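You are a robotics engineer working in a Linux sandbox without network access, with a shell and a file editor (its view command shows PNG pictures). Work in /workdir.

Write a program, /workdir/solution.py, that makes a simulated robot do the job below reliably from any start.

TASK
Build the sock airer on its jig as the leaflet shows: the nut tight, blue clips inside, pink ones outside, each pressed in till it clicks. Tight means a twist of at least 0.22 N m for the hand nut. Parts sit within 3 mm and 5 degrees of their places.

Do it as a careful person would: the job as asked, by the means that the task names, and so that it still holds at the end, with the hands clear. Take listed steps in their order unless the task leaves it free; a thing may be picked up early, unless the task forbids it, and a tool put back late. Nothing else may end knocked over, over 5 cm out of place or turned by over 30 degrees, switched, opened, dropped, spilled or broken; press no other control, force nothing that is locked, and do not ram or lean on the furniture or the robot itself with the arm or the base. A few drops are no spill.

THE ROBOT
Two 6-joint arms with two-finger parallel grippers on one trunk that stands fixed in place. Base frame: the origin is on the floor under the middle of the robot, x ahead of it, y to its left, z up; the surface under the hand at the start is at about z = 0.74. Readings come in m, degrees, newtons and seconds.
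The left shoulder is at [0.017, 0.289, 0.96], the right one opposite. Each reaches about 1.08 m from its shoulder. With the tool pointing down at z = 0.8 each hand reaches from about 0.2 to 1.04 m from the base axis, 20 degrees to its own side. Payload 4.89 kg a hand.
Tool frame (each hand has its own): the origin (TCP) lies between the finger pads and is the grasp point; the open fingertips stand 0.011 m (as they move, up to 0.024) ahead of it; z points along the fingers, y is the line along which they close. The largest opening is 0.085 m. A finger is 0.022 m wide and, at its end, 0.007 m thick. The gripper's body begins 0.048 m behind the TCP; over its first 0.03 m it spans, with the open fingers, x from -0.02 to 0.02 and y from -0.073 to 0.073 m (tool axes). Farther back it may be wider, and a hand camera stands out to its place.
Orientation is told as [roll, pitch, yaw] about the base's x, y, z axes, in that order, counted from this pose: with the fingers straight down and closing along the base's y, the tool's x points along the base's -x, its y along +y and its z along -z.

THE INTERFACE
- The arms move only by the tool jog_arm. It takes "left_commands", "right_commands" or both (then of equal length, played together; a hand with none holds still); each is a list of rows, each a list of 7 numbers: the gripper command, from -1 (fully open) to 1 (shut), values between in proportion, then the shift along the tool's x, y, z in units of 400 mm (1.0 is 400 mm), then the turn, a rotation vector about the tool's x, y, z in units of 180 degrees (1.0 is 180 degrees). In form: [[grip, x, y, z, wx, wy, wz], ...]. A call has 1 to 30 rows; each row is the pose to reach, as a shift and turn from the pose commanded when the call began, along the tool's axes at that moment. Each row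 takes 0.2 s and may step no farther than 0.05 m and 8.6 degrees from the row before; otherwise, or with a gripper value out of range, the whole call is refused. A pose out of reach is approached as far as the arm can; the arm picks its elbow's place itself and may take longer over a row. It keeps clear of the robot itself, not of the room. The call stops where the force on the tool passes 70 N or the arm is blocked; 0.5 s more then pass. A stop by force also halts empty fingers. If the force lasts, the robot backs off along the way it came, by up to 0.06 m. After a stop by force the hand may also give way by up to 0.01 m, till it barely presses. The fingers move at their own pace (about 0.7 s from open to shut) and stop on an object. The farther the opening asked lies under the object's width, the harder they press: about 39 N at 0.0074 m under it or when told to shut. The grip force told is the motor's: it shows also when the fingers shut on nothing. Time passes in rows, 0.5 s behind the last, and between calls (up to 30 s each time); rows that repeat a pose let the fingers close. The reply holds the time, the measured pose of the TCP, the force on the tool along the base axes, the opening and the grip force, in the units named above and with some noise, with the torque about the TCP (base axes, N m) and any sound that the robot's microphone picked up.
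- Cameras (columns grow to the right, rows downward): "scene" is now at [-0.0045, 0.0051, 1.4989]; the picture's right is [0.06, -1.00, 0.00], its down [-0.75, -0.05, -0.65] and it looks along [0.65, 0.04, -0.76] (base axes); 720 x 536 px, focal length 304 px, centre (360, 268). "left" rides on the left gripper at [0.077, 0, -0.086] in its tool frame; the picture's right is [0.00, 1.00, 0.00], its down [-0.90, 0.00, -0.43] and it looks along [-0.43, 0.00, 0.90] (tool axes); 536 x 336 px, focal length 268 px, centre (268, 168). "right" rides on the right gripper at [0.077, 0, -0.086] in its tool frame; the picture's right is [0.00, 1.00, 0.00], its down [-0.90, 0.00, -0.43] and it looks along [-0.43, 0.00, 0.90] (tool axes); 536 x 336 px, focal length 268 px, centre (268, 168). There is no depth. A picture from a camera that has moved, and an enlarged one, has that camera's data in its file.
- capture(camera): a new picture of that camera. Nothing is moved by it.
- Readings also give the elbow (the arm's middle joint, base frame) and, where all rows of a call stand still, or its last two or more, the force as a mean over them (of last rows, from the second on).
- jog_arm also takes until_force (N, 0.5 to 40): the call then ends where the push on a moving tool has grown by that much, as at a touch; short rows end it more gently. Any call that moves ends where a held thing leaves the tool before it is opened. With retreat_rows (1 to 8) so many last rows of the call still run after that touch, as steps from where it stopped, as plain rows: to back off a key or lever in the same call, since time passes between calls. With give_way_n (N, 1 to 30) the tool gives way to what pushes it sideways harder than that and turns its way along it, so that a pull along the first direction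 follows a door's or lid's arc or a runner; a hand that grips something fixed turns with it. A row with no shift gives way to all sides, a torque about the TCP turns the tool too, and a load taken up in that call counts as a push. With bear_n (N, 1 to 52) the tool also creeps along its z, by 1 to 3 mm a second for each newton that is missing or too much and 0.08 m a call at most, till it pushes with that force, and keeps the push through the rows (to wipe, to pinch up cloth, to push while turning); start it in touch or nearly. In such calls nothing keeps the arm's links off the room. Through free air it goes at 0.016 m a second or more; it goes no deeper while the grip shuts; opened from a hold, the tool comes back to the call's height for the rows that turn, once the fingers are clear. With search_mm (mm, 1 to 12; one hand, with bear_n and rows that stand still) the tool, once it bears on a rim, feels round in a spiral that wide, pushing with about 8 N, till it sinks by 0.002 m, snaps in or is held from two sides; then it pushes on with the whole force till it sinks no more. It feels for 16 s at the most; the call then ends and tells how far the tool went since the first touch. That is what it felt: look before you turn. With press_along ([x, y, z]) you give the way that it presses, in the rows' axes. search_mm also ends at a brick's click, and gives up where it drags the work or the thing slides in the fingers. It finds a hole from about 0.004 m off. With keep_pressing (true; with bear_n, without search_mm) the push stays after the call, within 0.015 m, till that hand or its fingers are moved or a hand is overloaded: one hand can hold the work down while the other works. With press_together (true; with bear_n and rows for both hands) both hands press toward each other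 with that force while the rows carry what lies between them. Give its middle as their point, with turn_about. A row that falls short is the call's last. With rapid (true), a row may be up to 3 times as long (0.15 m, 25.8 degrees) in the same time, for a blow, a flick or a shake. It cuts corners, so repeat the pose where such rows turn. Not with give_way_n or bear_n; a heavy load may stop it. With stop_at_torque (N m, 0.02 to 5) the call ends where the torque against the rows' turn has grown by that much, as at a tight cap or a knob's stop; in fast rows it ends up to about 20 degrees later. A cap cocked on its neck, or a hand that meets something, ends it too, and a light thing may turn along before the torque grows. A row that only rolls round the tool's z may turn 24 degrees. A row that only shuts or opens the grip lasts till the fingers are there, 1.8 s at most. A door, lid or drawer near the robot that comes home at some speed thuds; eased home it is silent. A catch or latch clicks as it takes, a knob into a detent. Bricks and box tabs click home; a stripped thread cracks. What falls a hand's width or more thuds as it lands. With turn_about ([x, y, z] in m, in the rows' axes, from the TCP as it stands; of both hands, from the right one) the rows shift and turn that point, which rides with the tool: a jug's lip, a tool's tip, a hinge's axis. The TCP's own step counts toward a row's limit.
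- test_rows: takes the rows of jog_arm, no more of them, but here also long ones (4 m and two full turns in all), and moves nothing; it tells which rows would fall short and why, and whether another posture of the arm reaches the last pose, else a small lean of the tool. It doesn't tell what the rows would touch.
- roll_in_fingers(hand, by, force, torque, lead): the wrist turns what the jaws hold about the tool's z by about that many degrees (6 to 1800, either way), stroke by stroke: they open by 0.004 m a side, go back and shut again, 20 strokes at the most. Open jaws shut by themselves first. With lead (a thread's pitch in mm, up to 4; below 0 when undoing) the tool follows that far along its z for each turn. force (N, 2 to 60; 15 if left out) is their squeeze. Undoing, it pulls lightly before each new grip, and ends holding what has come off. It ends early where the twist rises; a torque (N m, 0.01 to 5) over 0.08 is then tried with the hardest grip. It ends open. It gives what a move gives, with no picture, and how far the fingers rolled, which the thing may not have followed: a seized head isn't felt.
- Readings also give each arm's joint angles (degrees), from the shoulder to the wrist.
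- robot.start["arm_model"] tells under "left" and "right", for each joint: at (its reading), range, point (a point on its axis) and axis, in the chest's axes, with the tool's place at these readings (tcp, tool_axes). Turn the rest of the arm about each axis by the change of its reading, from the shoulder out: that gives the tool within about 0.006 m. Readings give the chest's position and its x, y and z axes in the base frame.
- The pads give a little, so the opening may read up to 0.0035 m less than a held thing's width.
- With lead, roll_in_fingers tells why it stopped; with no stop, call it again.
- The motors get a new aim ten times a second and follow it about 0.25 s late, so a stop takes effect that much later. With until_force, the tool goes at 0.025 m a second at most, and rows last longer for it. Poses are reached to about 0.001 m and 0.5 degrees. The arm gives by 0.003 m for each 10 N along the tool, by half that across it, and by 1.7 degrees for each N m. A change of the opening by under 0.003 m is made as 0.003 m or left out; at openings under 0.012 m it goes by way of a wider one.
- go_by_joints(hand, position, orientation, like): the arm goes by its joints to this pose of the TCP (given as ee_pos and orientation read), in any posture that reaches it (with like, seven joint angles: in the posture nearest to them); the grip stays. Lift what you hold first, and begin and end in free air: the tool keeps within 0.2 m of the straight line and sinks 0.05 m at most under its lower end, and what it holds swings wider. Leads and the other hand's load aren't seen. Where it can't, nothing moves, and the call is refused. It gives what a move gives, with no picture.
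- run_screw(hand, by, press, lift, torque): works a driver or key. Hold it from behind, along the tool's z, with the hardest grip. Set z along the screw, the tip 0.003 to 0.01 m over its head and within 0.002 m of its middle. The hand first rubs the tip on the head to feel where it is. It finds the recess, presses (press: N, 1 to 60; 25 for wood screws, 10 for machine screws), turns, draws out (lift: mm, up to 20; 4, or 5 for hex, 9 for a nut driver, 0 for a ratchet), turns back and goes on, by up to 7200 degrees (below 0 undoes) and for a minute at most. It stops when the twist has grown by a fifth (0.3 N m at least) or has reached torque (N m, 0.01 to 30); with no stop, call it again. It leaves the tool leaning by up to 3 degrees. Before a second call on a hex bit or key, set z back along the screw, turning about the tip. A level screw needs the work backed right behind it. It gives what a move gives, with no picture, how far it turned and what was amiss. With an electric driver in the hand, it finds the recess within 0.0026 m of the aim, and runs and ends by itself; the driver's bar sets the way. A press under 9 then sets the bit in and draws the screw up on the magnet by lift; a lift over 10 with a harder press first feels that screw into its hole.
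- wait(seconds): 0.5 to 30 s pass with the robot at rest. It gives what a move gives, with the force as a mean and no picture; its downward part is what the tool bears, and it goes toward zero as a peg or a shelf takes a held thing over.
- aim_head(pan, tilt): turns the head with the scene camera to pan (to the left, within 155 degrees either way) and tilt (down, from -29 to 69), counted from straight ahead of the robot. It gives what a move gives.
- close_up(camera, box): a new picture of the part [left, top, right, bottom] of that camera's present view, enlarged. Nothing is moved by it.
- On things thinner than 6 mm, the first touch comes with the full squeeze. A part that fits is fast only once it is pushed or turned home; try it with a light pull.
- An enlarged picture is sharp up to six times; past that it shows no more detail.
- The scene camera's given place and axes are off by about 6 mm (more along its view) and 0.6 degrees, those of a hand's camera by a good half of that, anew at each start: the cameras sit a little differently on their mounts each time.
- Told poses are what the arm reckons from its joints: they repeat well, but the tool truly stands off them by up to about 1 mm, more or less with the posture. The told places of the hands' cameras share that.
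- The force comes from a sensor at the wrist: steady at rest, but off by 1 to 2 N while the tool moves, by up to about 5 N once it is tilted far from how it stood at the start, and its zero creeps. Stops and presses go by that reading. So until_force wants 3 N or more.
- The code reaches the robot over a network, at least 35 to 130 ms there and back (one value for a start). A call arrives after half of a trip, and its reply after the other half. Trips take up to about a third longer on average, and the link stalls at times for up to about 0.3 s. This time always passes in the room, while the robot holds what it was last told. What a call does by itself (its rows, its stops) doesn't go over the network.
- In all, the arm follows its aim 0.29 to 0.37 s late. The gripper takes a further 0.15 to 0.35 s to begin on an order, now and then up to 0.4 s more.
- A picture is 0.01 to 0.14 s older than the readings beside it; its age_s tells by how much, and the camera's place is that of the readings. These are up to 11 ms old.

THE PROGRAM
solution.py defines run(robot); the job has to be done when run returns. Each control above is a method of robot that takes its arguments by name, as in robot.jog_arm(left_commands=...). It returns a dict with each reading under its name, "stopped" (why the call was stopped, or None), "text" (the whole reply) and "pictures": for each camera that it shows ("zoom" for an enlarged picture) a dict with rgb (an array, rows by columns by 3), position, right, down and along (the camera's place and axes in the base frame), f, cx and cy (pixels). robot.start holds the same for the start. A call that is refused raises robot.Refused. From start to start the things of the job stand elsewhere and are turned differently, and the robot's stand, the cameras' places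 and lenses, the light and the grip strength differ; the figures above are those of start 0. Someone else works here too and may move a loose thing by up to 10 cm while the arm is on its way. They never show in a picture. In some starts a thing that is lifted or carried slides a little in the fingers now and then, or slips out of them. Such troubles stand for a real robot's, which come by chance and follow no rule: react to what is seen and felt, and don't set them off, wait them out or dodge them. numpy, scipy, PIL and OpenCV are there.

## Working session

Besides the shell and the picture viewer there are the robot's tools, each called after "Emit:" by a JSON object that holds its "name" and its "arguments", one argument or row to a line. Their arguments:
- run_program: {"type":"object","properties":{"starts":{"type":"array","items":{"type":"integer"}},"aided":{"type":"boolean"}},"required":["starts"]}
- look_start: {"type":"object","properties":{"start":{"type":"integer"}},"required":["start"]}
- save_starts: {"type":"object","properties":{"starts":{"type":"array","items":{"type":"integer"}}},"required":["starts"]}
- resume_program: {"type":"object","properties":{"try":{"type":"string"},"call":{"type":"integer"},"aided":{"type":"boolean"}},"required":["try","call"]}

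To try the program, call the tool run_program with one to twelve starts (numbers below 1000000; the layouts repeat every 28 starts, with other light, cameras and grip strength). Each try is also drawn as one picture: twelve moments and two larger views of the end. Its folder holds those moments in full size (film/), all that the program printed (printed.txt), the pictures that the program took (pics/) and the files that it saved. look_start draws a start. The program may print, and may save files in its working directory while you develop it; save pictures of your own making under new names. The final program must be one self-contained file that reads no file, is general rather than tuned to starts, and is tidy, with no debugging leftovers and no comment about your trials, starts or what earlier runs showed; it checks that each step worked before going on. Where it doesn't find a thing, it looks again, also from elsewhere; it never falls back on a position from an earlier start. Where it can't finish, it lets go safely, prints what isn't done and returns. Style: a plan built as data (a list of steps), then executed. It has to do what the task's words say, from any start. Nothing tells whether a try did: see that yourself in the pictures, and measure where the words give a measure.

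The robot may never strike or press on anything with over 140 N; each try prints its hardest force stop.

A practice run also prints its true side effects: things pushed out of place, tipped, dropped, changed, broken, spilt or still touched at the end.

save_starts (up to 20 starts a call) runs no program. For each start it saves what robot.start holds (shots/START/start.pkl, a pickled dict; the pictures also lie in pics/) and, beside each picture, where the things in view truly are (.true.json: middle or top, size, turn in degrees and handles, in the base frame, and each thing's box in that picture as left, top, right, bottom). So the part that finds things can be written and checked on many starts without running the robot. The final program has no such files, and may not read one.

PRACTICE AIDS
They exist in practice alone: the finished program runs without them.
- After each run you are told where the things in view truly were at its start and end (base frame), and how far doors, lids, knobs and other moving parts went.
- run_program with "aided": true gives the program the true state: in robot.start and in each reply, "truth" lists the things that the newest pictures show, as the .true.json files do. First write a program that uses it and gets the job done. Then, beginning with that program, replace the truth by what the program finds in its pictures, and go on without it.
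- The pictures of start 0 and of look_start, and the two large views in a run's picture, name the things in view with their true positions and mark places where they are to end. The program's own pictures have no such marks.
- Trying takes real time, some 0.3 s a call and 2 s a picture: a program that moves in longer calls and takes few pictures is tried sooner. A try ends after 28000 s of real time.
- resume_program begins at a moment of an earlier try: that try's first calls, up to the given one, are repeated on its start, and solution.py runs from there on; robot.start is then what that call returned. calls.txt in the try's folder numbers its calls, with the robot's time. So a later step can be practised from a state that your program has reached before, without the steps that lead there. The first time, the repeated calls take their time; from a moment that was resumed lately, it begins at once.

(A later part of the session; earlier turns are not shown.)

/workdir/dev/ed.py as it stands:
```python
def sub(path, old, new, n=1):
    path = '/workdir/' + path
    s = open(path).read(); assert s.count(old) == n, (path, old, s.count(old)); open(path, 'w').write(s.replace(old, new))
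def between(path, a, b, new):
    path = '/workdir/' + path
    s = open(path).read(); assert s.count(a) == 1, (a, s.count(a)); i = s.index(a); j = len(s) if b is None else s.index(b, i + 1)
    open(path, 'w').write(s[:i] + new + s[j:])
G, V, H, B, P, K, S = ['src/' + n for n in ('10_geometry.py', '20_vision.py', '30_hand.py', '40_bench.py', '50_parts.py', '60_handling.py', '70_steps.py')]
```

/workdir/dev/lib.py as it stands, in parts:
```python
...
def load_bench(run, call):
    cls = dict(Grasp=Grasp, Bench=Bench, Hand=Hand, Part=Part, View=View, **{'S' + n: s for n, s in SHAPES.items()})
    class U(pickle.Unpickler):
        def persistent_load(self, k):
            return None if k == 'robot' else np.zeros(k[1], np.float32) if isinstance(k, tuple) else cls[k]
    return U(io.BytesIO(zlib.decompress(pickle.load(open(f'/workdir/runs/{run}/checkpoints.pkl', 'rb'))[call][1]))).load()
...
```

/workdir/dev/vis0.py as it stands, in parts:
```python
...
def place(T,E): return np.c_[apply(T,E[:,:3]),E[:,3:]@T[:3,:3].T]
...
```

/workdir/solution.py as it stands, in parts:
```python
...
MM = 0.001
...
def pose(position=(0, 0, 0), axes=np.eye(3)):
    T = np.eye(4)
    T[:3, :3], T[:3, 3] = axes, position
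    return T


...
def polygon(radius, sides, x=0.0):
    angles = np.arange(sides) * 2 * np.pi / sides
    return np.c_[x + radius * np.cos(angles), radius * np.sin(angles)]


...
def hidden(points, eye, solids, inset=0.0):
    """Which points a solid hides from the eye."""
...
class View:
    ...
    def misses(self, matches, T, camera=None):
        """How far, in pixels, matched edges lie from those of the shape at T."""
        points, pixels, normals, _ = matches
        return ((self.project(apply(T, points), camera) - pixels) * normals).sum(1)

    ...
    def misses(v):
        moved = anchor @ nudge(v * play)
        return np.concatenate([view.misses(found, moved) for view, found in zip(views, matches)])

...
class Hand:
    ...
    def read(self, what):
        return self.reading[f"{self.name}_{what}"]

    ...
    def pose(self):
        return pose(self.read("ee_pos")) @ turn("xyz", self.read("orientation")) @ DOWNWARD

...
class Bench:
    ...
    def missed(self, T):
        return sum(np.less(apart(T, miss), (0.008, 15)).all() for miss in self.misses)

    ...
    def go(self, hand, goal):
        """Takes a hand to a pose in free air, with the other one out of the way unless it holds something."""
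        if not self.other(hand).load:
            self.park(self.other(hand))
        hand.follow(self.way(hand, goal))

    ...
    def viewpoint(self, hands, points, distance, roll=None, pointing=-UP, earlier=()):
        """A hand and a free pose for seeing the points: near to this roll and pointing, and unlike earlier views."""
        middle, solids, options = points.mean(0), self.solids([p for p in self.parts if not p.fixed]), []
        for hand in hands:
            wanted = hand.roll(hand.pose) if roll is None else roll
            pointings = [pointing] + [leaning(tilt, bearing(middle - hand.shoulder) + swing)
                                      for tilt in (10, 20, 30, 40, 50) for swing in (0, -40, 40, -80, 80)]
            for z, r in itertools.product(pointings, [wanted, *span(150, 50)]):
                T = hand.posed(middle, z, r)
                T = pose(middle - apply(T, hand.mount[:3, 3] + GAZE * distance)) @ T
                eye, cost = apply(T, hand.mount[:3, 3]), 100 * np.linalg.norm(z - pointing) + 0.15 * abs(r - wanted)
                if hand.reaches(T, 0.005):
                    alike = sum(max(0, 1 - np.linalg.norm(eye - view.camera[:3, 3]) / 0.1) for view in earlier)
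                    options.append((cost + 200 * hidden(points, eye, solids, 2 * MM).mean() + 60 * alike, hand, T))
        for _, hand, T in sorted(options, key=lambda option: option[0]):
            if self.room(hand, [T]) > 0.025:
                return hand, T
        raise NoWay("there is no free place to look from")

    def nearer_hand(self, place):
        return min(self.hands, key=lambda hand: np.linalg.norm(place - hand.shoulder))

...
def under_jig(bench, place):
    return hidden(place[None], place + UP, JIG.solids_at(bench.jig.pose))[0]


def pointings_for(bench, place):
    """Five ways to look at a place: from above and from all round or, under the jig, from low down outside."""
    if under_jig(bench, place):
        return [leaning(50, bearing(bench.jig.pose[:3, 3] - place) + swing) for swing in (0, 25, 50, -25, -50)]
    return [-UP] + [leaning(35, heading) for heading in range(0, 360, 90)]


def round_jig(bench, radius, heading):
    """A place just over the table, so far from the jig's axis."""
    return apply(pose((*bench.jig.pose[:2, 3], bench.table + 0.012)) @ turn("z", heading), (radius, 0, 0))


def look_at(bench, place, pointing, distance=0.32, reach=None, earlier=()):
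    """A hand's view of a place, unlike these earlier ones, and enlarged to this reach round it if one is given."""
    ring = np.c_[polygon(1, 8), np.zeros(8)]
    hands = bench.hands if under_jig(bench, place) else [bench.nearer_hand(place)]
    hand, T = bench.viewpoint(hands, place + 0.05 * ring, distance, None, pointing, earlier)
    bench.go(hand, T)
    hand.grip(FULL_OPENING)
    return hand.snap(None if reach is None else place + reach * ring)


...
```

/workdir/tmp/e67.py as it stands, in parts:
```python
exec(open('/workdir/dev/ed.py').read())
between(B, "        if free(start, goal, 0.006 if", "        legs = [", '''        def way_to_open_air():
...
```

Emit:
{"name": "run_program", "arguments": {
  "starts": [221,230,231,232,233,234,235,236,237,238],
  "aided": true
}}

```text
start 221: the program ran to its end; ended at 1502 s after 667 calls; force stops 0; side effects: none; picture: runs/067_start221/film.png
truly, at the start (base frame, m): airer arm middle [0.553, 0.184, 0.747], turned -89.0 degrees; airer arm middle [0.719, 0.24, 0.747], turned -57.0 degrees; airer arm middle [0.483, 0.281, 0.747], turned -4.0 degrees; airer arm middle [0.632, 0.325, 0.747], turned -2.0 degrees; airer arm middle [0.599, 0.399, 0.747], turned 172.0 degrees; airer arm middle [0.674, 0.496, 0.747], turned -167.0 degrees; sock clip middle [0.632, -0.348, 0.778], turned -11.0 degrees; sock clip middle [0.581, -0.338, 0.778], turned -11.0 degrees; sock clip middle [0.539, -0.283, 0.778], turned -11.0 degrees; sock clip middle [0.641, -0.303, 0.778], turned -11.0 degrees; sock clip middle [0.557, -0.192, 0.778], turned -11.0 degrees; sock clip middle [0.548, -0.238, 0.778], turned -11.0 degrees; sock clip middle [0.608, -0.203, 0.778], turned -11.0 degrees; sock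 clip middle [0.59, -0.293, 0.778], turned -11.0 degrees; sock clip middle [0.65, -0.258, 0.778], turned -11.0 degrees; sock clip middle [0.599, -0.248, 0.778], turned -11.0 degrees
truly, at the end (base frame, m): airer arm middle [0.696, 0.04, 0.825], turned 31.0 degrees; airer arm middle [0.695, -0.041, 0.825], turned -30.0 degrees; airer arm middle [0.555, 0.041, 0.825], turned 150.0 degrees; airer arm middle [0.626, 0.08, 0.825], turned 90.0 degrees; airer arm middle [0.554, -0.04, 0.825], turned -150.0 degrees; airer arm middle [0.624, -0.081, 0.825], turned -90.0 degrees; sock clip middle [0.624, -0.078, 0.854], turned 90.0 degrees; sock clip middle [0.557, -0.039, 0.854], turned 30.0 degrees; sock clip middle [0.626, 0.077, 0.854], turned 90.0 degrees; sock clip middle [0.558, 0.04, 0.854], turned -30.0 degrees; sock clip middle [0.693, -0.04, 0.854], turned -30.0 degrees; sock clip middle [0.693, 0.039, 0.854], turned -150.0 degrees; sock clip middle [0.74, 0.066, 0.854], turned -149.0 degrees; sock clip middle [0.511, 0.067, 0.854], turned -30.0 degrees; sock clip middle [0.624, -0.132, 0.854], turned -90.0 degrees; sock clip middle [0.626, 0.131, 0.854], turned 90.0 degrees
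fit blue clip 2: practice drop
fit pink clip 2: practice drop
fit pink clip 4: practice drop
The airer is built.

start 230: the program ran to its end; ended at 1652 s after 682 calls; force stops 0; side effects: none; picture: runs/067_start230/film.png
truly, at the start (base frame, m): airer arm middle [0.555, 0.156, 0.747], turned -141.0 degrees; airer arm middle [0.739, 0.062, 0.747], turned 100.0 degrees; airer arm middle [0.664, 0.122, 0.747], turned 94.0 degrees; airer arm middle [0.596, 0.237, 0.747], turned 3.0 degrees; airer arm middle [0.616, 0.347, 0.747], turned -96.0 degrees; airer arm middle [0.548, 0.424, 0.747], turned 70.0 degrees; sock clip middle [0.731, -0.453, 0.778], turned -10.0 degrees; sock clip middle [0.679, -0.444, 0.778], turned -10.0 degrees; sock clip middle [0.636, -0.39, 0.778], turned -10.0 degrees; sock clip middle [0.739, -0.408, 0.778], turned -10.0 degrees; sock clip middle [0.652, -0.299, 0.778], turned -10.0 degrees; sock clip middle [0.644, -0.344, 0.778], turned -10.0 degrees; sock clip middle [0.704, -0.308, 0.778], turned -10.0 degrees; sock clip middle [0.687, -0.399, 0.778], turned -10.0 degrees; sock clip middle [0.747, -0.362, 0.778], turned -10.0 degrees; sock clip middle [0.695, -0.353, 0.778], turned -10.0 degrees
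truly, at the end (base frame, m): airer arm middle [0.555, -0.14, 0.825], turned -150.0 degrees; airer arm middle [0.696, -0.06, 0.825], turned 30.0 degrees; airer arm middle [0.626, -0.02, 0.825], turned 90.0 degrees; airer arm middle [0.555, -0.06, 0.825], turned 150.0 degrees; airer arm middle [0.624, -0.181, 0.825], turned -90.0 degrees; airer arm middle [0.695, -0.141, 0.825], turned -30.0 degrees; sock clip middle [0.624, -0.178, 0.854], turned 90.0 degrees; sock clip middle [0.557, -0.139, 0.854], turned 30.0 degrees; sock clip middle [0.626, -0.023, 0.854], turned 90.0 degrees; sock clip middle [0.558, -0.061, 0.854], turned -30.0 degrees; sock clip middle [0.693, -0.062, 0.854], turned 30.0 degrees; sock clip middle [0.693, -0.14, 0.854], turned 151.0 degrees; sock clip middle [0.74, -0.035, 0.854], turned 30.0 degrees; sock clip middle [0.511, -0.166, 0.854], turned -150.0 degrees; sock clip middle [0.624, -0.232, 0.854], turned 89.0 degrees; sock clip middle [0.511, -0.034, 0.854], turned -30.0 degrees
fit blue clip 2: practice drop
fit pink clip 2: practice drop
fit pink clip 4: practice drop
The airer is built.

start 231: the program ran to its end; ended at 1449 s after 586 calls; force stops 0; side effects: none; picture: runs/067_start231/film.png
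truly, at the start (base frame, m): airer arm middle [0.688, 0.349, 0.747], turned -12.0 degrees; airer arm middle [0.877, 0.137, 0.747], turned 40.0 degrees; airer arm middle [0.764, 0.231, 0.747], turned 8.0 degrees; airer arm middle [0.91, 0.28, 0.747], turned 28.0 degrees; airer arm middle [0.675, 0.086, 0.747], turned 57.0 degrees; airer arm middle [0.789, 0.419, 0.747], turned 78.0 degrees; sock clip middle [0.807, -0.415, 0.778], turned -13.0 degrees; sock clip middle [0.756, -0.404, 0.778], turned -13.0 degrees; sock clip middle [0.716, -0.347, 0.778], turned -13.0 degrees; sock clip middle [0.817, -0.37, 0.778], turned -13.0 degrees; sock clip middle [0.736, -0.258, 0.778], turned -13.0 degrees; sock clip middle [0.726, -0.303, 0.778], turned -13.0 degrees; sock clip middle [0.787, -0.269, 0.778], turned -13.0 degrees; sock clip middle [0.766, -0.359, 0.778], turned -13.0 degrees; sock clip middle [0.827, -0.326, 0.778], turned -13.0 degrees; sock clip middle [0.777, -0.314, 0.778], turned -13.0 degrees
truly, at the end (base frame, m): airer arm middle [0.828, -0.131, 0.825], turned -87.0 degrees; airer arm middle [0.757, -0.093, 0.825], turned -147.0 degrees; airer arm middle [0.894, -0.007, 0.825], turned 33.0 degrees; airer arm middle [0.897, -0.088, 0.825], turned -27.0 degrees; airer arm middle [0.822, 0.031, 0.825], turned 93.0 degrees; airer arm middle [0.754, -0.012, 0.825], turned 153.0 degrees; sock clip middle [0.894, -0.087, 0.854], turned -27.0 degrees; sock clip middle [0.828, -0.128, 0.854], turned -87.0 degrees; sock clip middle [0.757, -0.014, 0.854], turned -27.0 degrees; sock clip middle [0.759, -0.091, 0.854], turned 33.0 degrees; sock clip middle [0.892, -0.008, 0.854], turned 33.0 degrees; sock clip middle [0.823, 0.028, 0.854], turned 92.0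 degrees; sock clip middle [1.006, -0.047, 0.749], turned 49.0 degrees; sock clip middle [0.714, -0.121, 0.854], turned 33.0 degrees; sock clip middle [0.708, 0.011, 0.854], turned -27.0 degrees; sock clip middle [0.937, 0.021, 0.854], turned -147.0 degrees
fit blue clip 5: practice drop
fit pink clip 1: practice drop
fit pink clip 5: practice drop
fit pink clip 6: no hand can take the pink clip to its place
fit pink clip 6: no hand can take the pink clip to its place
fit pink clip 6: no hand can take the pink clip to its place
fit pink clip 6: no hand can take the pink clip to its place
fit pink clip 6: no hand can take the pink clip to its place
fit pink clip 6: no hand can take the pink clip to its place
fit pink clip 6: no hand can take the pink clip to its place
fit pink clip 6: no hand can take the pink clip to its place
Not done: fit pink clip 6, straighten the arms, check the clips

start 232: the program ran to its end; ended at 613 s after 238 calls; force stops 0; side effects: none; picture: runs/067_start232/film.png
truly, at the start (base frame, m): airer arm middle [0.816, -0.023, 0.747], turned 7.0 degrees; airer arm middle [0.472, 0.123, 0.747], turned 1.0 degrees; airer arm middle [0.657, 0.177, 0.747], turned -14.0 degrees; airer arm middle [0.794, 0.089, 0.747], turned 0.0 degrees; airer arm middle [0.538, 0.268, 0.747], turned -11.0 degrees; airer arm middle [0.533, 0.404, 0.747], turned -150.0 degrees; sock clip middle [0.681, -0.451, 0.778], turned -2.0 degrees; sock clip middle [0.629, -0.448, 0.778], turned -2.0 degrees; sock clip middle [0.579, -0.4, 0.778], turned -2.0 degrees; sock clip middle [0.683, -0.405, 0.778], turned -2.0 degrees; sock clip middle [0.582, -0.308, 0.778], turned -2.0 degrees; sock clip middle [0.581, -0.354, 0.778], turned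 -2.0 degrees; sock clip middle [0.634, -0.311, 0.778], turned -2.0 degrees; sock clip middle [0.631, -0.403, 0.778], turned -2.0 degrees; sock clip middle [0.684, -0.359, 0.778], turned -2.0 degrees; sock clip middle [0.633, -0.357, 0.778], turned -2.0 degrees
truly, at the end (base frame, m): airer arm middle [0.694, -0.057, 0.825], turned 32.0 degrees; airer arm middle [0.554, -0.062, 0.825], turned 152.0 degrees; airer arm middle [0.622, -0.019, 0.825], turned 93.0 degrees; airer arm middle [0.557, -0.143, 0.825], turned -147.0 degrees; airer arm middle [0.627, -0.181, 0.825], turned -88.0 degrees; airer arm middle [0.696, -0.138, 0.825], turned -27.0 degrees; sock clip middle [0.681, -0.451, 0.778], turned -2.0 degrees; sock clip middle [0.629, -0.448, 0.778], turned -2.0 degrees; sock clip middle [0.579, -0.4, 0.778], turned -2.0 degrees; sock clip middle [0.683, -0.405, 0.778], turned -2.0 degrees; sock clip middle [0.517, 0.063, 0.749], turned 111.0 degrees; sock clip middle [0.581, -0.354, 0.778], turned -2.0 degrees; sock clip middle [0.634, -0.311, 0.778], turned -2.0 degrees; sock clip middle [0.631, -0.403, 0.778], turned -2.0 degrees; sock clip middle [0.684, -0.359, 0.778], turned -2.0 degrees; sock clip middle [0.633, -0.357, 0.778], turned -2.0 degrees
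fit blue clip 1: practice drop
fit blue clip 1: the left hand did not get where it was sent
fit blue clip 1: the left hand did not get where it was sent
fit blue clip 1: the left hand did not get where it was sent
fit blue clip 1: the left hand did not get where it was sent
fit blue clip 1: the left hand did not get where it was sent
fit blue clip 1: the left hand did not get where it was sent
fit blue clip 1: the left hand did not get where it was sent
Not done: fit blue clip 1, fit blue clip 2, fit blue clip 3, fit blue clip 4, fit blue clip 5, fit blue clip 6, fit pink clip 1, fit pink clip 2, fit pink clip 3, fit pink clip 4, fit pink clip 5, fit pink clip 6, straighten the arms, check the clips

start 233: the program ran to its end; ended at 1856 s after 813 calls; force stops 0; side effects: none; picture: runs/067_start233/film.png
truly, at the start (base frame, m): airer arm middle [0.575, 0.164, 0.747], turned 171.0 degrees; airer arm middle [0.787, 0.206, 0.747], turned 147.0 degrees; airer arm middle [0.815, 0.277, 0.747], turned 2.0 degrees; airer arm middle [0.959, -0.037, 0.747], turned -32.0 degrees; airer arm middle [0.723, 0.373, 0.747], turned 153.0 degrees; airer arm middle [0.841, 0.394, 0.747], turned -114.0 degrees; sock clip middle [0.795, -0.349, 0.778], turned -15.0 degrees; sock clip middle [0.744, -0.336, 0.778], turned -15.0 degrees; sock clip middle [0.706, -0.278, 0.778], turned -15.0 degrees; sock clip middle [0.806, -0.305, 0.778], turned -15.0 degrees; sock clip middle [0.729, -0.189, 0.778], turned -15.0 degrees; sock clip middle [0.717, -0.234, 0.778], turned -15.0 degrees; sock clip middle [0.779, -0.203, 0.778], turned -15.0 degrees; sock clip middle [0.756, -0.292, 0.778], turned -15.0 degrees; sock clip middle [0.818, -0.26, 0.778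], turned -15.0 degrees; sock clip middle [0.767, -0.247, 0.778], turned -15.0 degrees
truly, at the end (base frame, m): airer arm middle [0.705, 0.041, 0.825], turned 150.0 degrees; airer arm middle [0.845, 0.04, 0.825], turned 30.0 degrees; airer arm middle [0.776, 0.081, 0.825], turned 89.0 degrees; airer arm middle [0.845, -0.041, 0.825], turned -29.0 degrees; airer arm middle [0.704, -0.04, 0.825], turned -151.0 degrees; airer arm middle [0.774, -0.081, 0.825], turned -90.0 degrees; sock clip middle [0.842, -0.04, 0.854], turned -30.0 degrees; sock clip middle [0.774, -0.078, 0.854], turned 89.0 degrees; sock clip middle [0.707, 0.04, 0.854], turned -30.0 degrees; sock clip middle [0.707, -0.038, 0.854], turned 29.0 degrees; sock clip middle [0.843, 0.039, 0.854], turned 29.0 degrees; sock clip middle [0.776, 0.078, 0.854], turned -90.0 degrees; sock clip middle [0.776, 0.132, 0.854], turned -90.0 degrees; sock clip middle [0.66, -0.065, 0.854], turned 29.0 degrees; sock clip middle [0.774, -0.132, 0.854], turned -91.0 degrees; sock clip middle [0.661, 0.067, 0.854], turned -30.0 degrees
fit arm 6: the right hand has no free way
fit blue clip 2: practice drop
fit pink clip 2: practice drop
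fit pink clip 6: practice drop
fit pink clip 6: stopped in row 8 (right hand): the held thing left the tool; the commanded pose is now the measured one
The airer is built.

start 234: the program ran to its end; ended at 2351 s after 1145 calls; force stops 0; side effects: none; picture: runs/067_start234/film.png
truly, at the start (base frame, m): airer arm middle [0.663, 0.172, 0.747], turned 127.0 degrees; airer arm middle [0.756, 0.203, 0.747], turned 86.0 degrees; airer arm middle [0.507, 0.132, 0.747], turned 90.0 degrees; airer arm middle [0.544, 0.383, 0.747], turned -77.0 degrees; airer arm middle [0.605, 0.27, 0.747], turned 14.0 degrees; airer arm middle [0.679, 0.404, 0.747], turned -71.0 degrees; sock clip middle [0.695, -0.382, 0.778], turned 16.0 degrees; sock clip middle [0.645, -0.396, 0.778], turned 16.0 degrees; sock clip middle [0.582, -0.366, 0.778], turned 16.0 degrees; sock clip middle [0.683, -0.338, 0.778], turned 16.0 degrees; sock clip middle [0.557, -0.278, 0.778], turned 16.0 degrees; sock clip middle [0.57, -0.322, 0.778], turned 16.0 degrees; sock clip middle [0.607, -0.264, 0.778], turned 16.0 degrees; sock clip middle [0.633, -0.352, 0.778], turned 16.0 degrees; sock clip middle [0.67, -0.294, 0.778], turned 16.0 degrees; sock clip middle [0.62, -0.308, 0.778], turned 16.0 degrees
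truly, at the end (base frame, m): airer arm middle [0.696, -0.06, 0.825], turned 31.0 degrees; airer arm middle [0.554, -0.141, 0.825], turned -150.0 degrees; airer arm middle [0.626, -0.019, 0.825], turned 90.0 degrees; airer arm middle [0.625, -0.181, 0.825], turned -89.0 degrees; airer arm middle [0.555, -0.059, 0.825], turned 150.0 degrees; airer arm middle [0.694, -0.141, 0.825], turned -30.0 degrees; sock clip middle [0.625, -0.178, 0.854], turned 91.0 degrees; sock clip middle [0.692, -0.14, 0.854], turned -30.0 degrees; sock clip middle [0.557, -0.139, 0.854], turned 31.0 degrees; sock clip middle [0.558, -0.061, 0.854], turned 150.0 degrees; sock clip middle [0.693, -0.061, 0.854], turned 31.0 degrees; sock clip middle [0.626, -0.022, 0.854], turned 90.0 degrees; sock clip middle [0.51, -0.166, 0.854], turned 30.0 degrees; sock clip middle [0.625, -0.232, 0.854], turned 90.0 degrees; sock clip middle [0.739, -0.034, 0.854], turned 31.0 degrees; sock clip middle [0.625, 0.032, 0.854], turned 90.0 degrees
fit blue clip 3: practice drop
fit blue clip 3: the fingers did not get the blue clip
fit pink clip 3: practice drop
fit pink clip 5: practice drop
fit pink clip 6: the pink clip stops 8 mm over its seat
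The airer is built.

start 235: the program ran to its end; ended at 1816 s after 800 calls; force stops 0; side effects: none; picture: runs/067_start235/film.png
truly, at the start (base frame, m): airer arm middle [0.777, 0.11, 0.747], turned -14.0 degrees; airer arm middle [0.584, 0.169, 0.747], turned -159.0 degrees; airer arm middle [0.522, 0.03, 0.747], turned -176.0 degrees; airer arm middle [0.728, 0.189, 0.747], turned -151.0 degrees; airer arm middle [0.69, 0.356, 0.747], turned 85.0 degrees; airer arm middle [0.562, 0.339, 0.747], turned 84.0 degrees; sock clip middle [0.719, -0.455, 0.778], turned -34.0 degrees; sock clip middle [0.676, -0.426, 0.778], turned -34.0 degrees; sock clip middle [0.659, -0.358, 0.778], turned -34.0 degrees; sock clip middle [0.745, -0.417, 0.778], turned -34.0 degrees; sock clip middle [0.711, -0.282, 0.778], turned -34.0 degrees; sock clip middle [0.685, -0.32, 0.778], turned -34.0 degrees; sock clip middle [0.754, -0.312, 0.778], turned -34.0 degrees; sock clip middle [0.702, -0.388, 0.778], turned -34.0 degrees; sock clip middle [0.771, -0.379, 0.778], turned -34.0 degrees; sock clip middle [0.728, -0.35, 0.778], turned -34.0 degrees
truly, at the end (base frame, m): airer arm middle [0.725, -0.131, 0.825], turned -89.0 degrees; airer arm middle [0.796, -0.01, 0.825], turned 30.0 degrees; airer arm middle [0.726, 0.031, 0.825], turned 89.0 degrees; airer arm middle [0.795, -0.091, 0.825], turned -30.0 degrees; airer arm middle [0.655, -0.089, 0.825], turned -150.0 degrees; airer arm middle [0.655, -0.01, 0.825], turned 151.0 degrees; sock clip middle [0.725, -0.128, 0.854], turned -90.0 degrees; sock clip middle [0.657, -0.011, 0.854], turned -29.0 degrees; sock clip middle [0.726, 0.028, 0.854], turned -90.0 degrees; sock clip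 middle [0.657, -0.088, 0.854], turned 29.0 degrees; sock clip middle [0.793, -0.089, 0.854], turned -30.0 degrees; sock clip middle [0.793, -0.011, 0.854], turned 30.0 degrees; sock clip middle [0.84, -0.116, 0.854], turned -30.0 degrees; sock clip middle [0.61, -0.115, 0.854], turned 30.0 degrees; sock clip middle [0.725, -0.182, 0.854], turned -89.0 degrees; sock clip middle [0.726, 0.082, 0.854], turned -91.0 degrees
fit blue clip 6: practice drop
fit blue clip 6: the blue clip did not pass from hand to hand
fit pink clip 2: practice drop
fit pink clip 5: practice drop
The airer is built.

start 236: the program ran to its end; ended at 1651 s after 730 calls; force stops 0; side effects: none; picture: runs/067_start236/film.png
truly, at the start (base frame, m): airer arm middle [0.612, 0.179, 0.747], turned 143.0 degrees; airer arm middle [0.78, 0.449, 0.747], turned -33.0 degrees; airer arm middle [0.625, 0.273, 0.747], turned 22.0 degrees; airer arm middle [0.653, 0.36, 0.747], turned 168.0 degrees; airer arm middle [0.884, 0.334, 0.747], turned 62.0 degrees; airer arm middle [0.772, 0.186, 0.747], turned -81.0 degrees; sock clip middle [0.776, -0.335, 0.778], turned 3.0 degrees; sock clip middle [0.724, -0.338, 0.778], turned 3.0 degrees; sock clip middle [0.669, -0.295, 0.778], turned 3.0 degrees; sock clip middle [0.773, -0.289, 0.778], turned 3.0 degrees; sock clip middle [0.664, -0.203, 0.778], turned 3.0 degrees; sock clip middle [0.667, -0.249, 0.778], turned 3.0 degrees; sock clip middle [0.716, -0.2, 0.778], turned 3.0 degrees; sock clip middle [0.721, -0.292, 0.778], turned 3.0 degrees; sock clip middle [0.771, -0.243, 0.778], turned 3.0 degrees; sock clip middle [0.719, -0.246, 0.778], turned 3.0 degrees
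truly, at the end (base frame, m): airer arm middle [0.845, -0.041, 0.825], turned -30.0 degrees; airer arm middle [0.774, -0.081, 0.825], turned -90.0 degrees; airer arm middle [0.776, 0.081, 0.825], turned 90.0 degrees; airer arm middle [0.706, 0.041, 0.825], turned 150.0 degrees; airer arm middle [0.705, -0.04, 0.825], turned -150.0 degrees; airer arm middle [0.846, 0.04, 0.825], turned 30.0 degrees; sock clip middle [0.774, -0.078, 0.854], turned 90.0 degrees; sock clip middle [0.708, -0.039, 0.854], turned 30.0 degrees; sock clip middle [0.708, 0.039, 0.854], turned -29.0 degrees; sock clip middle [0.843, 0.038, 0.854], turned 30.0 degrees; sock clip middle [0.843, -0.039, 0.854], turned -30.0 degrees; sock clip middle [0.776, 0.078, 0.854], turned 90.0 degrees; sock clip middle [0.89, 0.065, 0.854], turned 30.0 degrees; sock clip middle [0.776, 0.132, 0.854], turned 90.0 degrees; sock clip middle [0.774, -0.132, 0.854], turned -90.0 degrees; sock clip middle [0.661, -0.066, 0.854], turned 30.0 degrees
fit blue clip 6: practice drop
fit pink clip 2: practice drop
fit pink clip 6: practice drop
The airer is built.

start 237: the program ran to its end; ended at 1858 s after 880 calls; force stops 0; side effects: none; picture: runs/067_start237/film.png
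truly, at the start (base frame, m): airer arm middle [0.523, 0.227, 0.747], turned 114.0 degrees; airer arm middle [0.665, 0.302, 0.747], turned 6.0 degrees; airer arm middle [0.697, 0.405, 0.747], turned 147.0 degrees; airer arm middle [0.804, 0.347, 0.747], turned -71.0 degrees; airer arm middle [0.752, 0.489, 0.747], turned 3.0 degrees; airer arm middle [0.488, 0.521, 0.747], turned 9.0 degrees; sock clip middle [0.652, -0.271, 0.778], turned -33.0 degrees; sock clip middle [0.608, -0.243, 0.778], turned -33.0 degrees; sock clip middle [0.59, -0.176, 0.778], turned -33.0 degrees; sock clip middle [0.677, -0.232, 0.778], turned -33.0 degrees; sock clip middle [0.639, -0.099, 0.779], turned -33.0 degrees; sock clip middle [0.614, -0.137, 0.778], turned -33.0 degrees; sock clip middle [0.683, -0.126, 0.778], turned -33.0 degrees; sock clip middle [0.633, -0.204, 0.778], turned -33.0 degrees; sock clip middle [0.702, -0.193, 0.778], turned -33.0 degrees; sock clip middle [0.658, -0.165, 0.778], turned -33.0 degrees
truly, at the end (base frame, m): airer arm middle [0.676, 0.131, 0.825], turned 90.0 degrees; airer arm middle [0.746, 0.09, 0.825], turned 30.0 degrees; airer arm middle [0.605, 0.009, 0.825], turned -149.0 degrees; airer arm middle [0.605, 0.091, 0.825], turned 150.0 degrees; airer arm middle [0.675, -0.031, 0.825], turned -89.0 degrees; airer arm middle [0.745, 0.009, 0.825], turned -30.0 degrees; sock clip middle [0.675, -0.028, 0.854], turned -89.0 degrees; sock clip middle [0.608, 0.011, 0.854], turned 31.0 degrees; sock clip middle [0.676, 0.128, 0.854], turned -90.0 degrees; sock clip middle [0.608, 0.089, 0.854], turned -30.0 degrees; sock clip middle [0.742, 0.01, 0.854], turned -30.0 degrees; sock clip middle [0.743, 0.088, 0.854], turned 30.0 degrees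; sock clip middle [0.79, 0.115, 0.854], turned 29.0 degrees; sock clip middle [0.789, -0.017, 0.854], turned -30.0 degrees; sock clip middle [0.676, -0.082, 0.854], turned -89.0 degrees; sock clip middle [0.561, 0.116, 0.854], turned -29.0 degrees
fit arm 2: stopped in row 5 (left hand): the held thing left the tool; the commanded pose is now the measured one
fit arm 5: stopped in row 5 (left hand): the held thing left the tool; the commanded pose is now the measured one
fit arm 6: stopped in row 18 (left hand): the held thing left the tool; the commanded pose is now the measured one
fit blue clip 6: practice drop
fit pink clip 2: practice drop
fit pink clip 2: stopped in row 30 (right hand): the held thing left the tool; the commanded pose is now the measured one
fit pink clip 4: practice drop
The airer is built.

start 238: the program ran to its end; ended at 1864 s after 818 calls; force stops 0; side effects: none; picture: runs/067_start238/film.png
truly, at the start (base frame, m): airer arm middle [0.744, 0.197, 0.747], turned -91.0 degrees; airer arm middle [0.692, 0.197, 0.747], turned -104.0 degrees; airer arm middle [0.787, 0.524, 0.747], turned 23.0 degrees; airer arm middle [0.768, 0.324, 0.747], turned 21.0 degrees; airer arm middle [0.617, 0.437, 0.747], turned -86.0 degrees; airer arm middle [0.574, 0.318, 0.747], turned -17.0 degrees; sock clip middle [0.891, -0.318, 0.778], turned 2.0 degrees; sock clip middle [0.839, -0.32, 0.778], turned 2.0 degrees; sock clip middle [0.785, -0.276, 0.778], turned 2.0 degrees; sock clip middle [0.889, -0.272, 0.778], turned 2.0 degrees; sock clip middle [0.782, -0.184, 0.778], turned 2.0 degrees; sock clip middle [0.784, -0.23, 0.778], turned 2.0 degrees; sock clip middle [0.834, -0.182, 0.778], turned 2.0 degrees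; sock clip middle [0.837, -0.274, 0.778], turned 2.0 degrees; sock clip middle [0.888, -0.226, 0.778], turned 2.0 degrees; sock clip middle [0.836, -0.228, 0.778], turned 2.0 degrees
truly, at the end (base frame, m): airer arm middle [0.796, 0.039, 0.825], turned 30.0 degrees; airer arm middle [0.726, 0.081, 0.825], turned 90.0 degrees; airer arm middle [0.795, -0.041, 0.825], turned -30.0 degrees; airer arm middle [0.655, -0.04, 0.825], turned -150.0 degrees; airer arm middle [0.725, -0.082, 0.825], turned -90.0 degrees; airer arm middle [0.655, 0.041, 0.825], turned 150.0 degrees; sock clip middle [0.725, -0.079, 0.854], turned 91.0 degrees; sock clip middle [0.658, -0.039, 0.854], turned 30.0 degrees; sock clip middle [0.658, 0.039, 0.854], turned -30.0 degrees; sock clip middle [0.792, -0.039, 0.854], turned 151.0 degrees; sock clip middle [0.793, 0.038, 0.854], turned 30.0 degrees; sock clip middle [0.726, 0.078, 0.854], turned 90.0 degrees; sock clip middle [0.726, 0.132, 0.854], turned 90.0 degrees; sock clip middle [0.725, -0.133, 0.854], turned 90.0 degrees; sock clip middle [0.839, -0.066, 0.854], turned -30.0 degrees; sock clip middle [0.611, -0.066, 0.854], turned 30.0 degrees
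fit arm 3: stopped in row 14 (right hand): the held thing left the tool; the commanded pose is now the measured one
fit arm 3: stopped in row 5 (right hand): the held thing left the tool; the commanded pose is now the measured one
fit arm 4: stopped in row 16 (left hand): the held thing left the tool; the commanded pose is now the measured one
fit blue clip 4: practice drop
fit pink clip 2: practice drop
fit pink clip 2: stopped in row 2 (right hand): the held thing left the tool; the commanded pose is now the measured one
fit pink clip 2: stopped in row 3 (right hand): the held thing left the tool; the commanded pose is now the measured one
fit pink clip 4: practice drop
The airer is built.
```

```bash
cd /workdir; f=runs/067_start232/log.txt; n=$(grep -n "practice drop" $f | tail -1 | cut -d: -f1); tail -n +$n $f | grep -v "^  fit\|TAKE_STOCK\|CARVE\|TRUTH" | cut -c1-190 | head -50; tail -22 runs/067_start232/calls.txt | cut -c1-260 | head -8
```

```text
TROUBLE practice drop
CHECKPOINT 214 fit blue clip 1
    t580.9 r 19  [0.3608, -0.6, 1.0807] [0.0, -0.2, 0.2] F [0.0, 0.8, 0.9] w 0.0 31.2 
    t585.9 l 23  [0.4124, -0.1822, 0.9085] [-14.5, -46.0, 51.7] F [0.9, -0.1, -1.3] w 0.0284 0.0 left hand out of reach, approached as far as the arm can: row 21 (row 21: the arm would meet 
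TROUBLE the left hand did not get where it was sent
CHECKPOINT 218 fit blue clip 1
    t589.3 l 3  [0.4123, -0.1822, 0.9085] [-14.4, -45.9, 51.7] F [0.8, -0.5, -1.2] w 0.0284 0.2 left hand out of reach, approached as far as the arm can: row 1 (row 1: the arm would meet the
TROUBLE the left hand did not get where it was sent
CHECKPOINT 221 fit blue clip 1
    t592.6 l 3  [0.4124, -0.1822, 0.9085] [-14.4, -45.9, 51.7] F [1.2, -0.5, -1.8] w 0.0284 0.1 left hand out of reach, approached as far as the arm can: row 1 (row 1: the arm would meet the
TROUBLE the left hand did not get where it was sent
CHECKPOINT 224 fit blue clip 1
    t596.0 l 3  [0.4123, -0.1822, 0.9085] [-14.5, -45.9, 51.7] F [0.9, -0.5, -1.4] w 0.0284 0.0 left hand out of reach, approached as far as the arm can: row 1 (row 1: the arm would meet the
TROUBLE the left hand did not get where it was sent
CHECKPOINT 227 fit blue clip 1
    t599.3 l 3  [0.4123, -0.1822, 0.9085] [-14.4, -45.9, 51.7] F [0.6, -0.8, -1.1] w 0.0284 0.1 left hand out of reach, approached as far as the arm can: row 1 (row 1: the arm would meet the
TROUBLE the left hand did not get where it was sent
CHECKPOINT 230 fit blue clip 1
    t602.7 l 3  [0.4124, -0.1822, 0.9085] [-14.5, -45.9, 51.7] F [1.0, -0.6, -1.5] w 0.0284 0.0 left hand out of reach, approached as far as the arm can: row 1 (row 1: the arm would meet the
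TROUBLE the left hand did not get where it was sent
CHECKPOINT 233 fit blue clip 1
    t606.0 l 3  [0.4123, -0.1822, 0.9085] [-14.5, -45.9, 51.7] F [0.7, -0.4, -1.4] w 0.0284 0.0 left hand out of reach, approached as far as the arm can: row 1 (row 1: the arm would meet the
TROUBLE the left hand did not get where it was sent
    t613.4 l 22  [0.3594, 0.6, 1.0799] [0.1, -0.1, -0.2] F [0.2, -0.3, -0.1] w 0.0284 0.0 
FINAL arm0(81 3.0 7 y2 t0) arm1(82 2.9 7 y3 t0) arm2(81 1.9 7 y2 t0) arm3(80 2.4 7 y3 t0) arm4(80 1.5 7 y2 t0) arm5(80 2.7 7 y3 t0) clip2(175 -88.2 -69 y-39 t96) clip4(210 8.1 -40 y88 t0) cl
REAL 573 s, cpu 25 s
217 587.0 s wait
218 588.1 s wait
219 589.3 s jog_arm
220 590.4 s wait
221 591.5 s wait
222 592.6 s jog_arm
223 593.7 s wait
224 594.8 s wait
```

```bash
cd /workdir && grep -o "the arm would meet.*" runs/067_start232/log.txt | head -1 | cut -c1-150; grep -l "would meet" runs/06[67]*/log.txt; cat > tmp/e68.py <<'E'
exec(open('/workdir/dev/ed.py').read())
sub(P, '''    ring = np.c_[polygon(1, 8), np.zeros(8)]
    hands = bench.hands if under_jig(bench, place) else [bench.nearer_hand(place)]
''', '''    ring, far_side = np.c_[polygon(1, 8), np.zeros(8)], place[0] > bench.jig.pose[0, 3] + 0.05
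    hands = bench.hands if far_side and under_jig(bench, place) else [bench.nearer_hand(place)]
''')
sub(P, '''earlier)
    bench.go(hand, T)
''', '''earlier)
    bench.misses.append(T)
    bench.go(hand, T)
    bench.misses.pop()
''')
sub(B, '''                    options.append((cost + 200 * hidden(points, eye, solids, 2 * MM).mean() + 60 * alike, hand, T))
''', '''                    unseen = hidden(points, eye, solids, 2 * MM).mean()
                    options.append((cost + 200 * unseen + 60 * (alike + self.missed(T)), hand, T))
''')
E
python tmp/e68.py; cat src/*.py > solution.py; awk 'length>120' solution.py; python -m pyflakes solution.py 2>&1 | head; (cd /tmp && python -c "import runpy; runpy.run_path('/workdir/solution.py'); print('imports')"); head -30 solution.py; wc -l solution.py; cp solution.py tmp/solution_068.py; mkdir -p tmp/src_068 && cp src/*.py tmp/src_068/
cat > tmp/f7.py <<'E'
exec(open('/workdir/dev/lib.py').read())
import time
b=load_bench('066_start221',1464); t=time.time(); print(len(b.misses))
p=round_jig(b,0.13,0); print(b.viewpoint(b.hands,p+0.05*np.c_[polygon(1, 8), np.zeros(8)],0.26,None,pointings_for(b,p)[0])[0].name,time.time()-t)
E
python tmp/f7.py
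```

```text
the arm would meet the other arm; short by 0.005 m and 1.0 degrees)
runs/067_start232/log.txt
python3.13: No module named pyflakes
imports
"""Builds the sock airer on its jig: six arms, the hand nut, six blue and six pink clips.

Each hand camera is calibrated on the hub. Parts are found by colour and measured by fitting
their edges: where they lie, in the fingers, and once more where they were put.
Poses are 4 x 4 matrices, lengths are in metres and angles in degrees.
"""
import contextlib
import copy
import itertools
from collections import namedtuple

import cv2
import numpy as np
from scipy import ndimage
from scipy.optimize import least_squares
from scipy.spatial.transform import Rotation

MM = 0.001
UP = np.array([0.0, 0.0, 1.0])


class Trouble(Exception):
    """Something did not go as planned; the step may be tried again."""


class NoWay(Trouble):
    """A hand cannot get to a place; nothing has moved."""


# ---------------------------------------------------------------- poses
2079 solution.py
84
right 0.883256196975708
```

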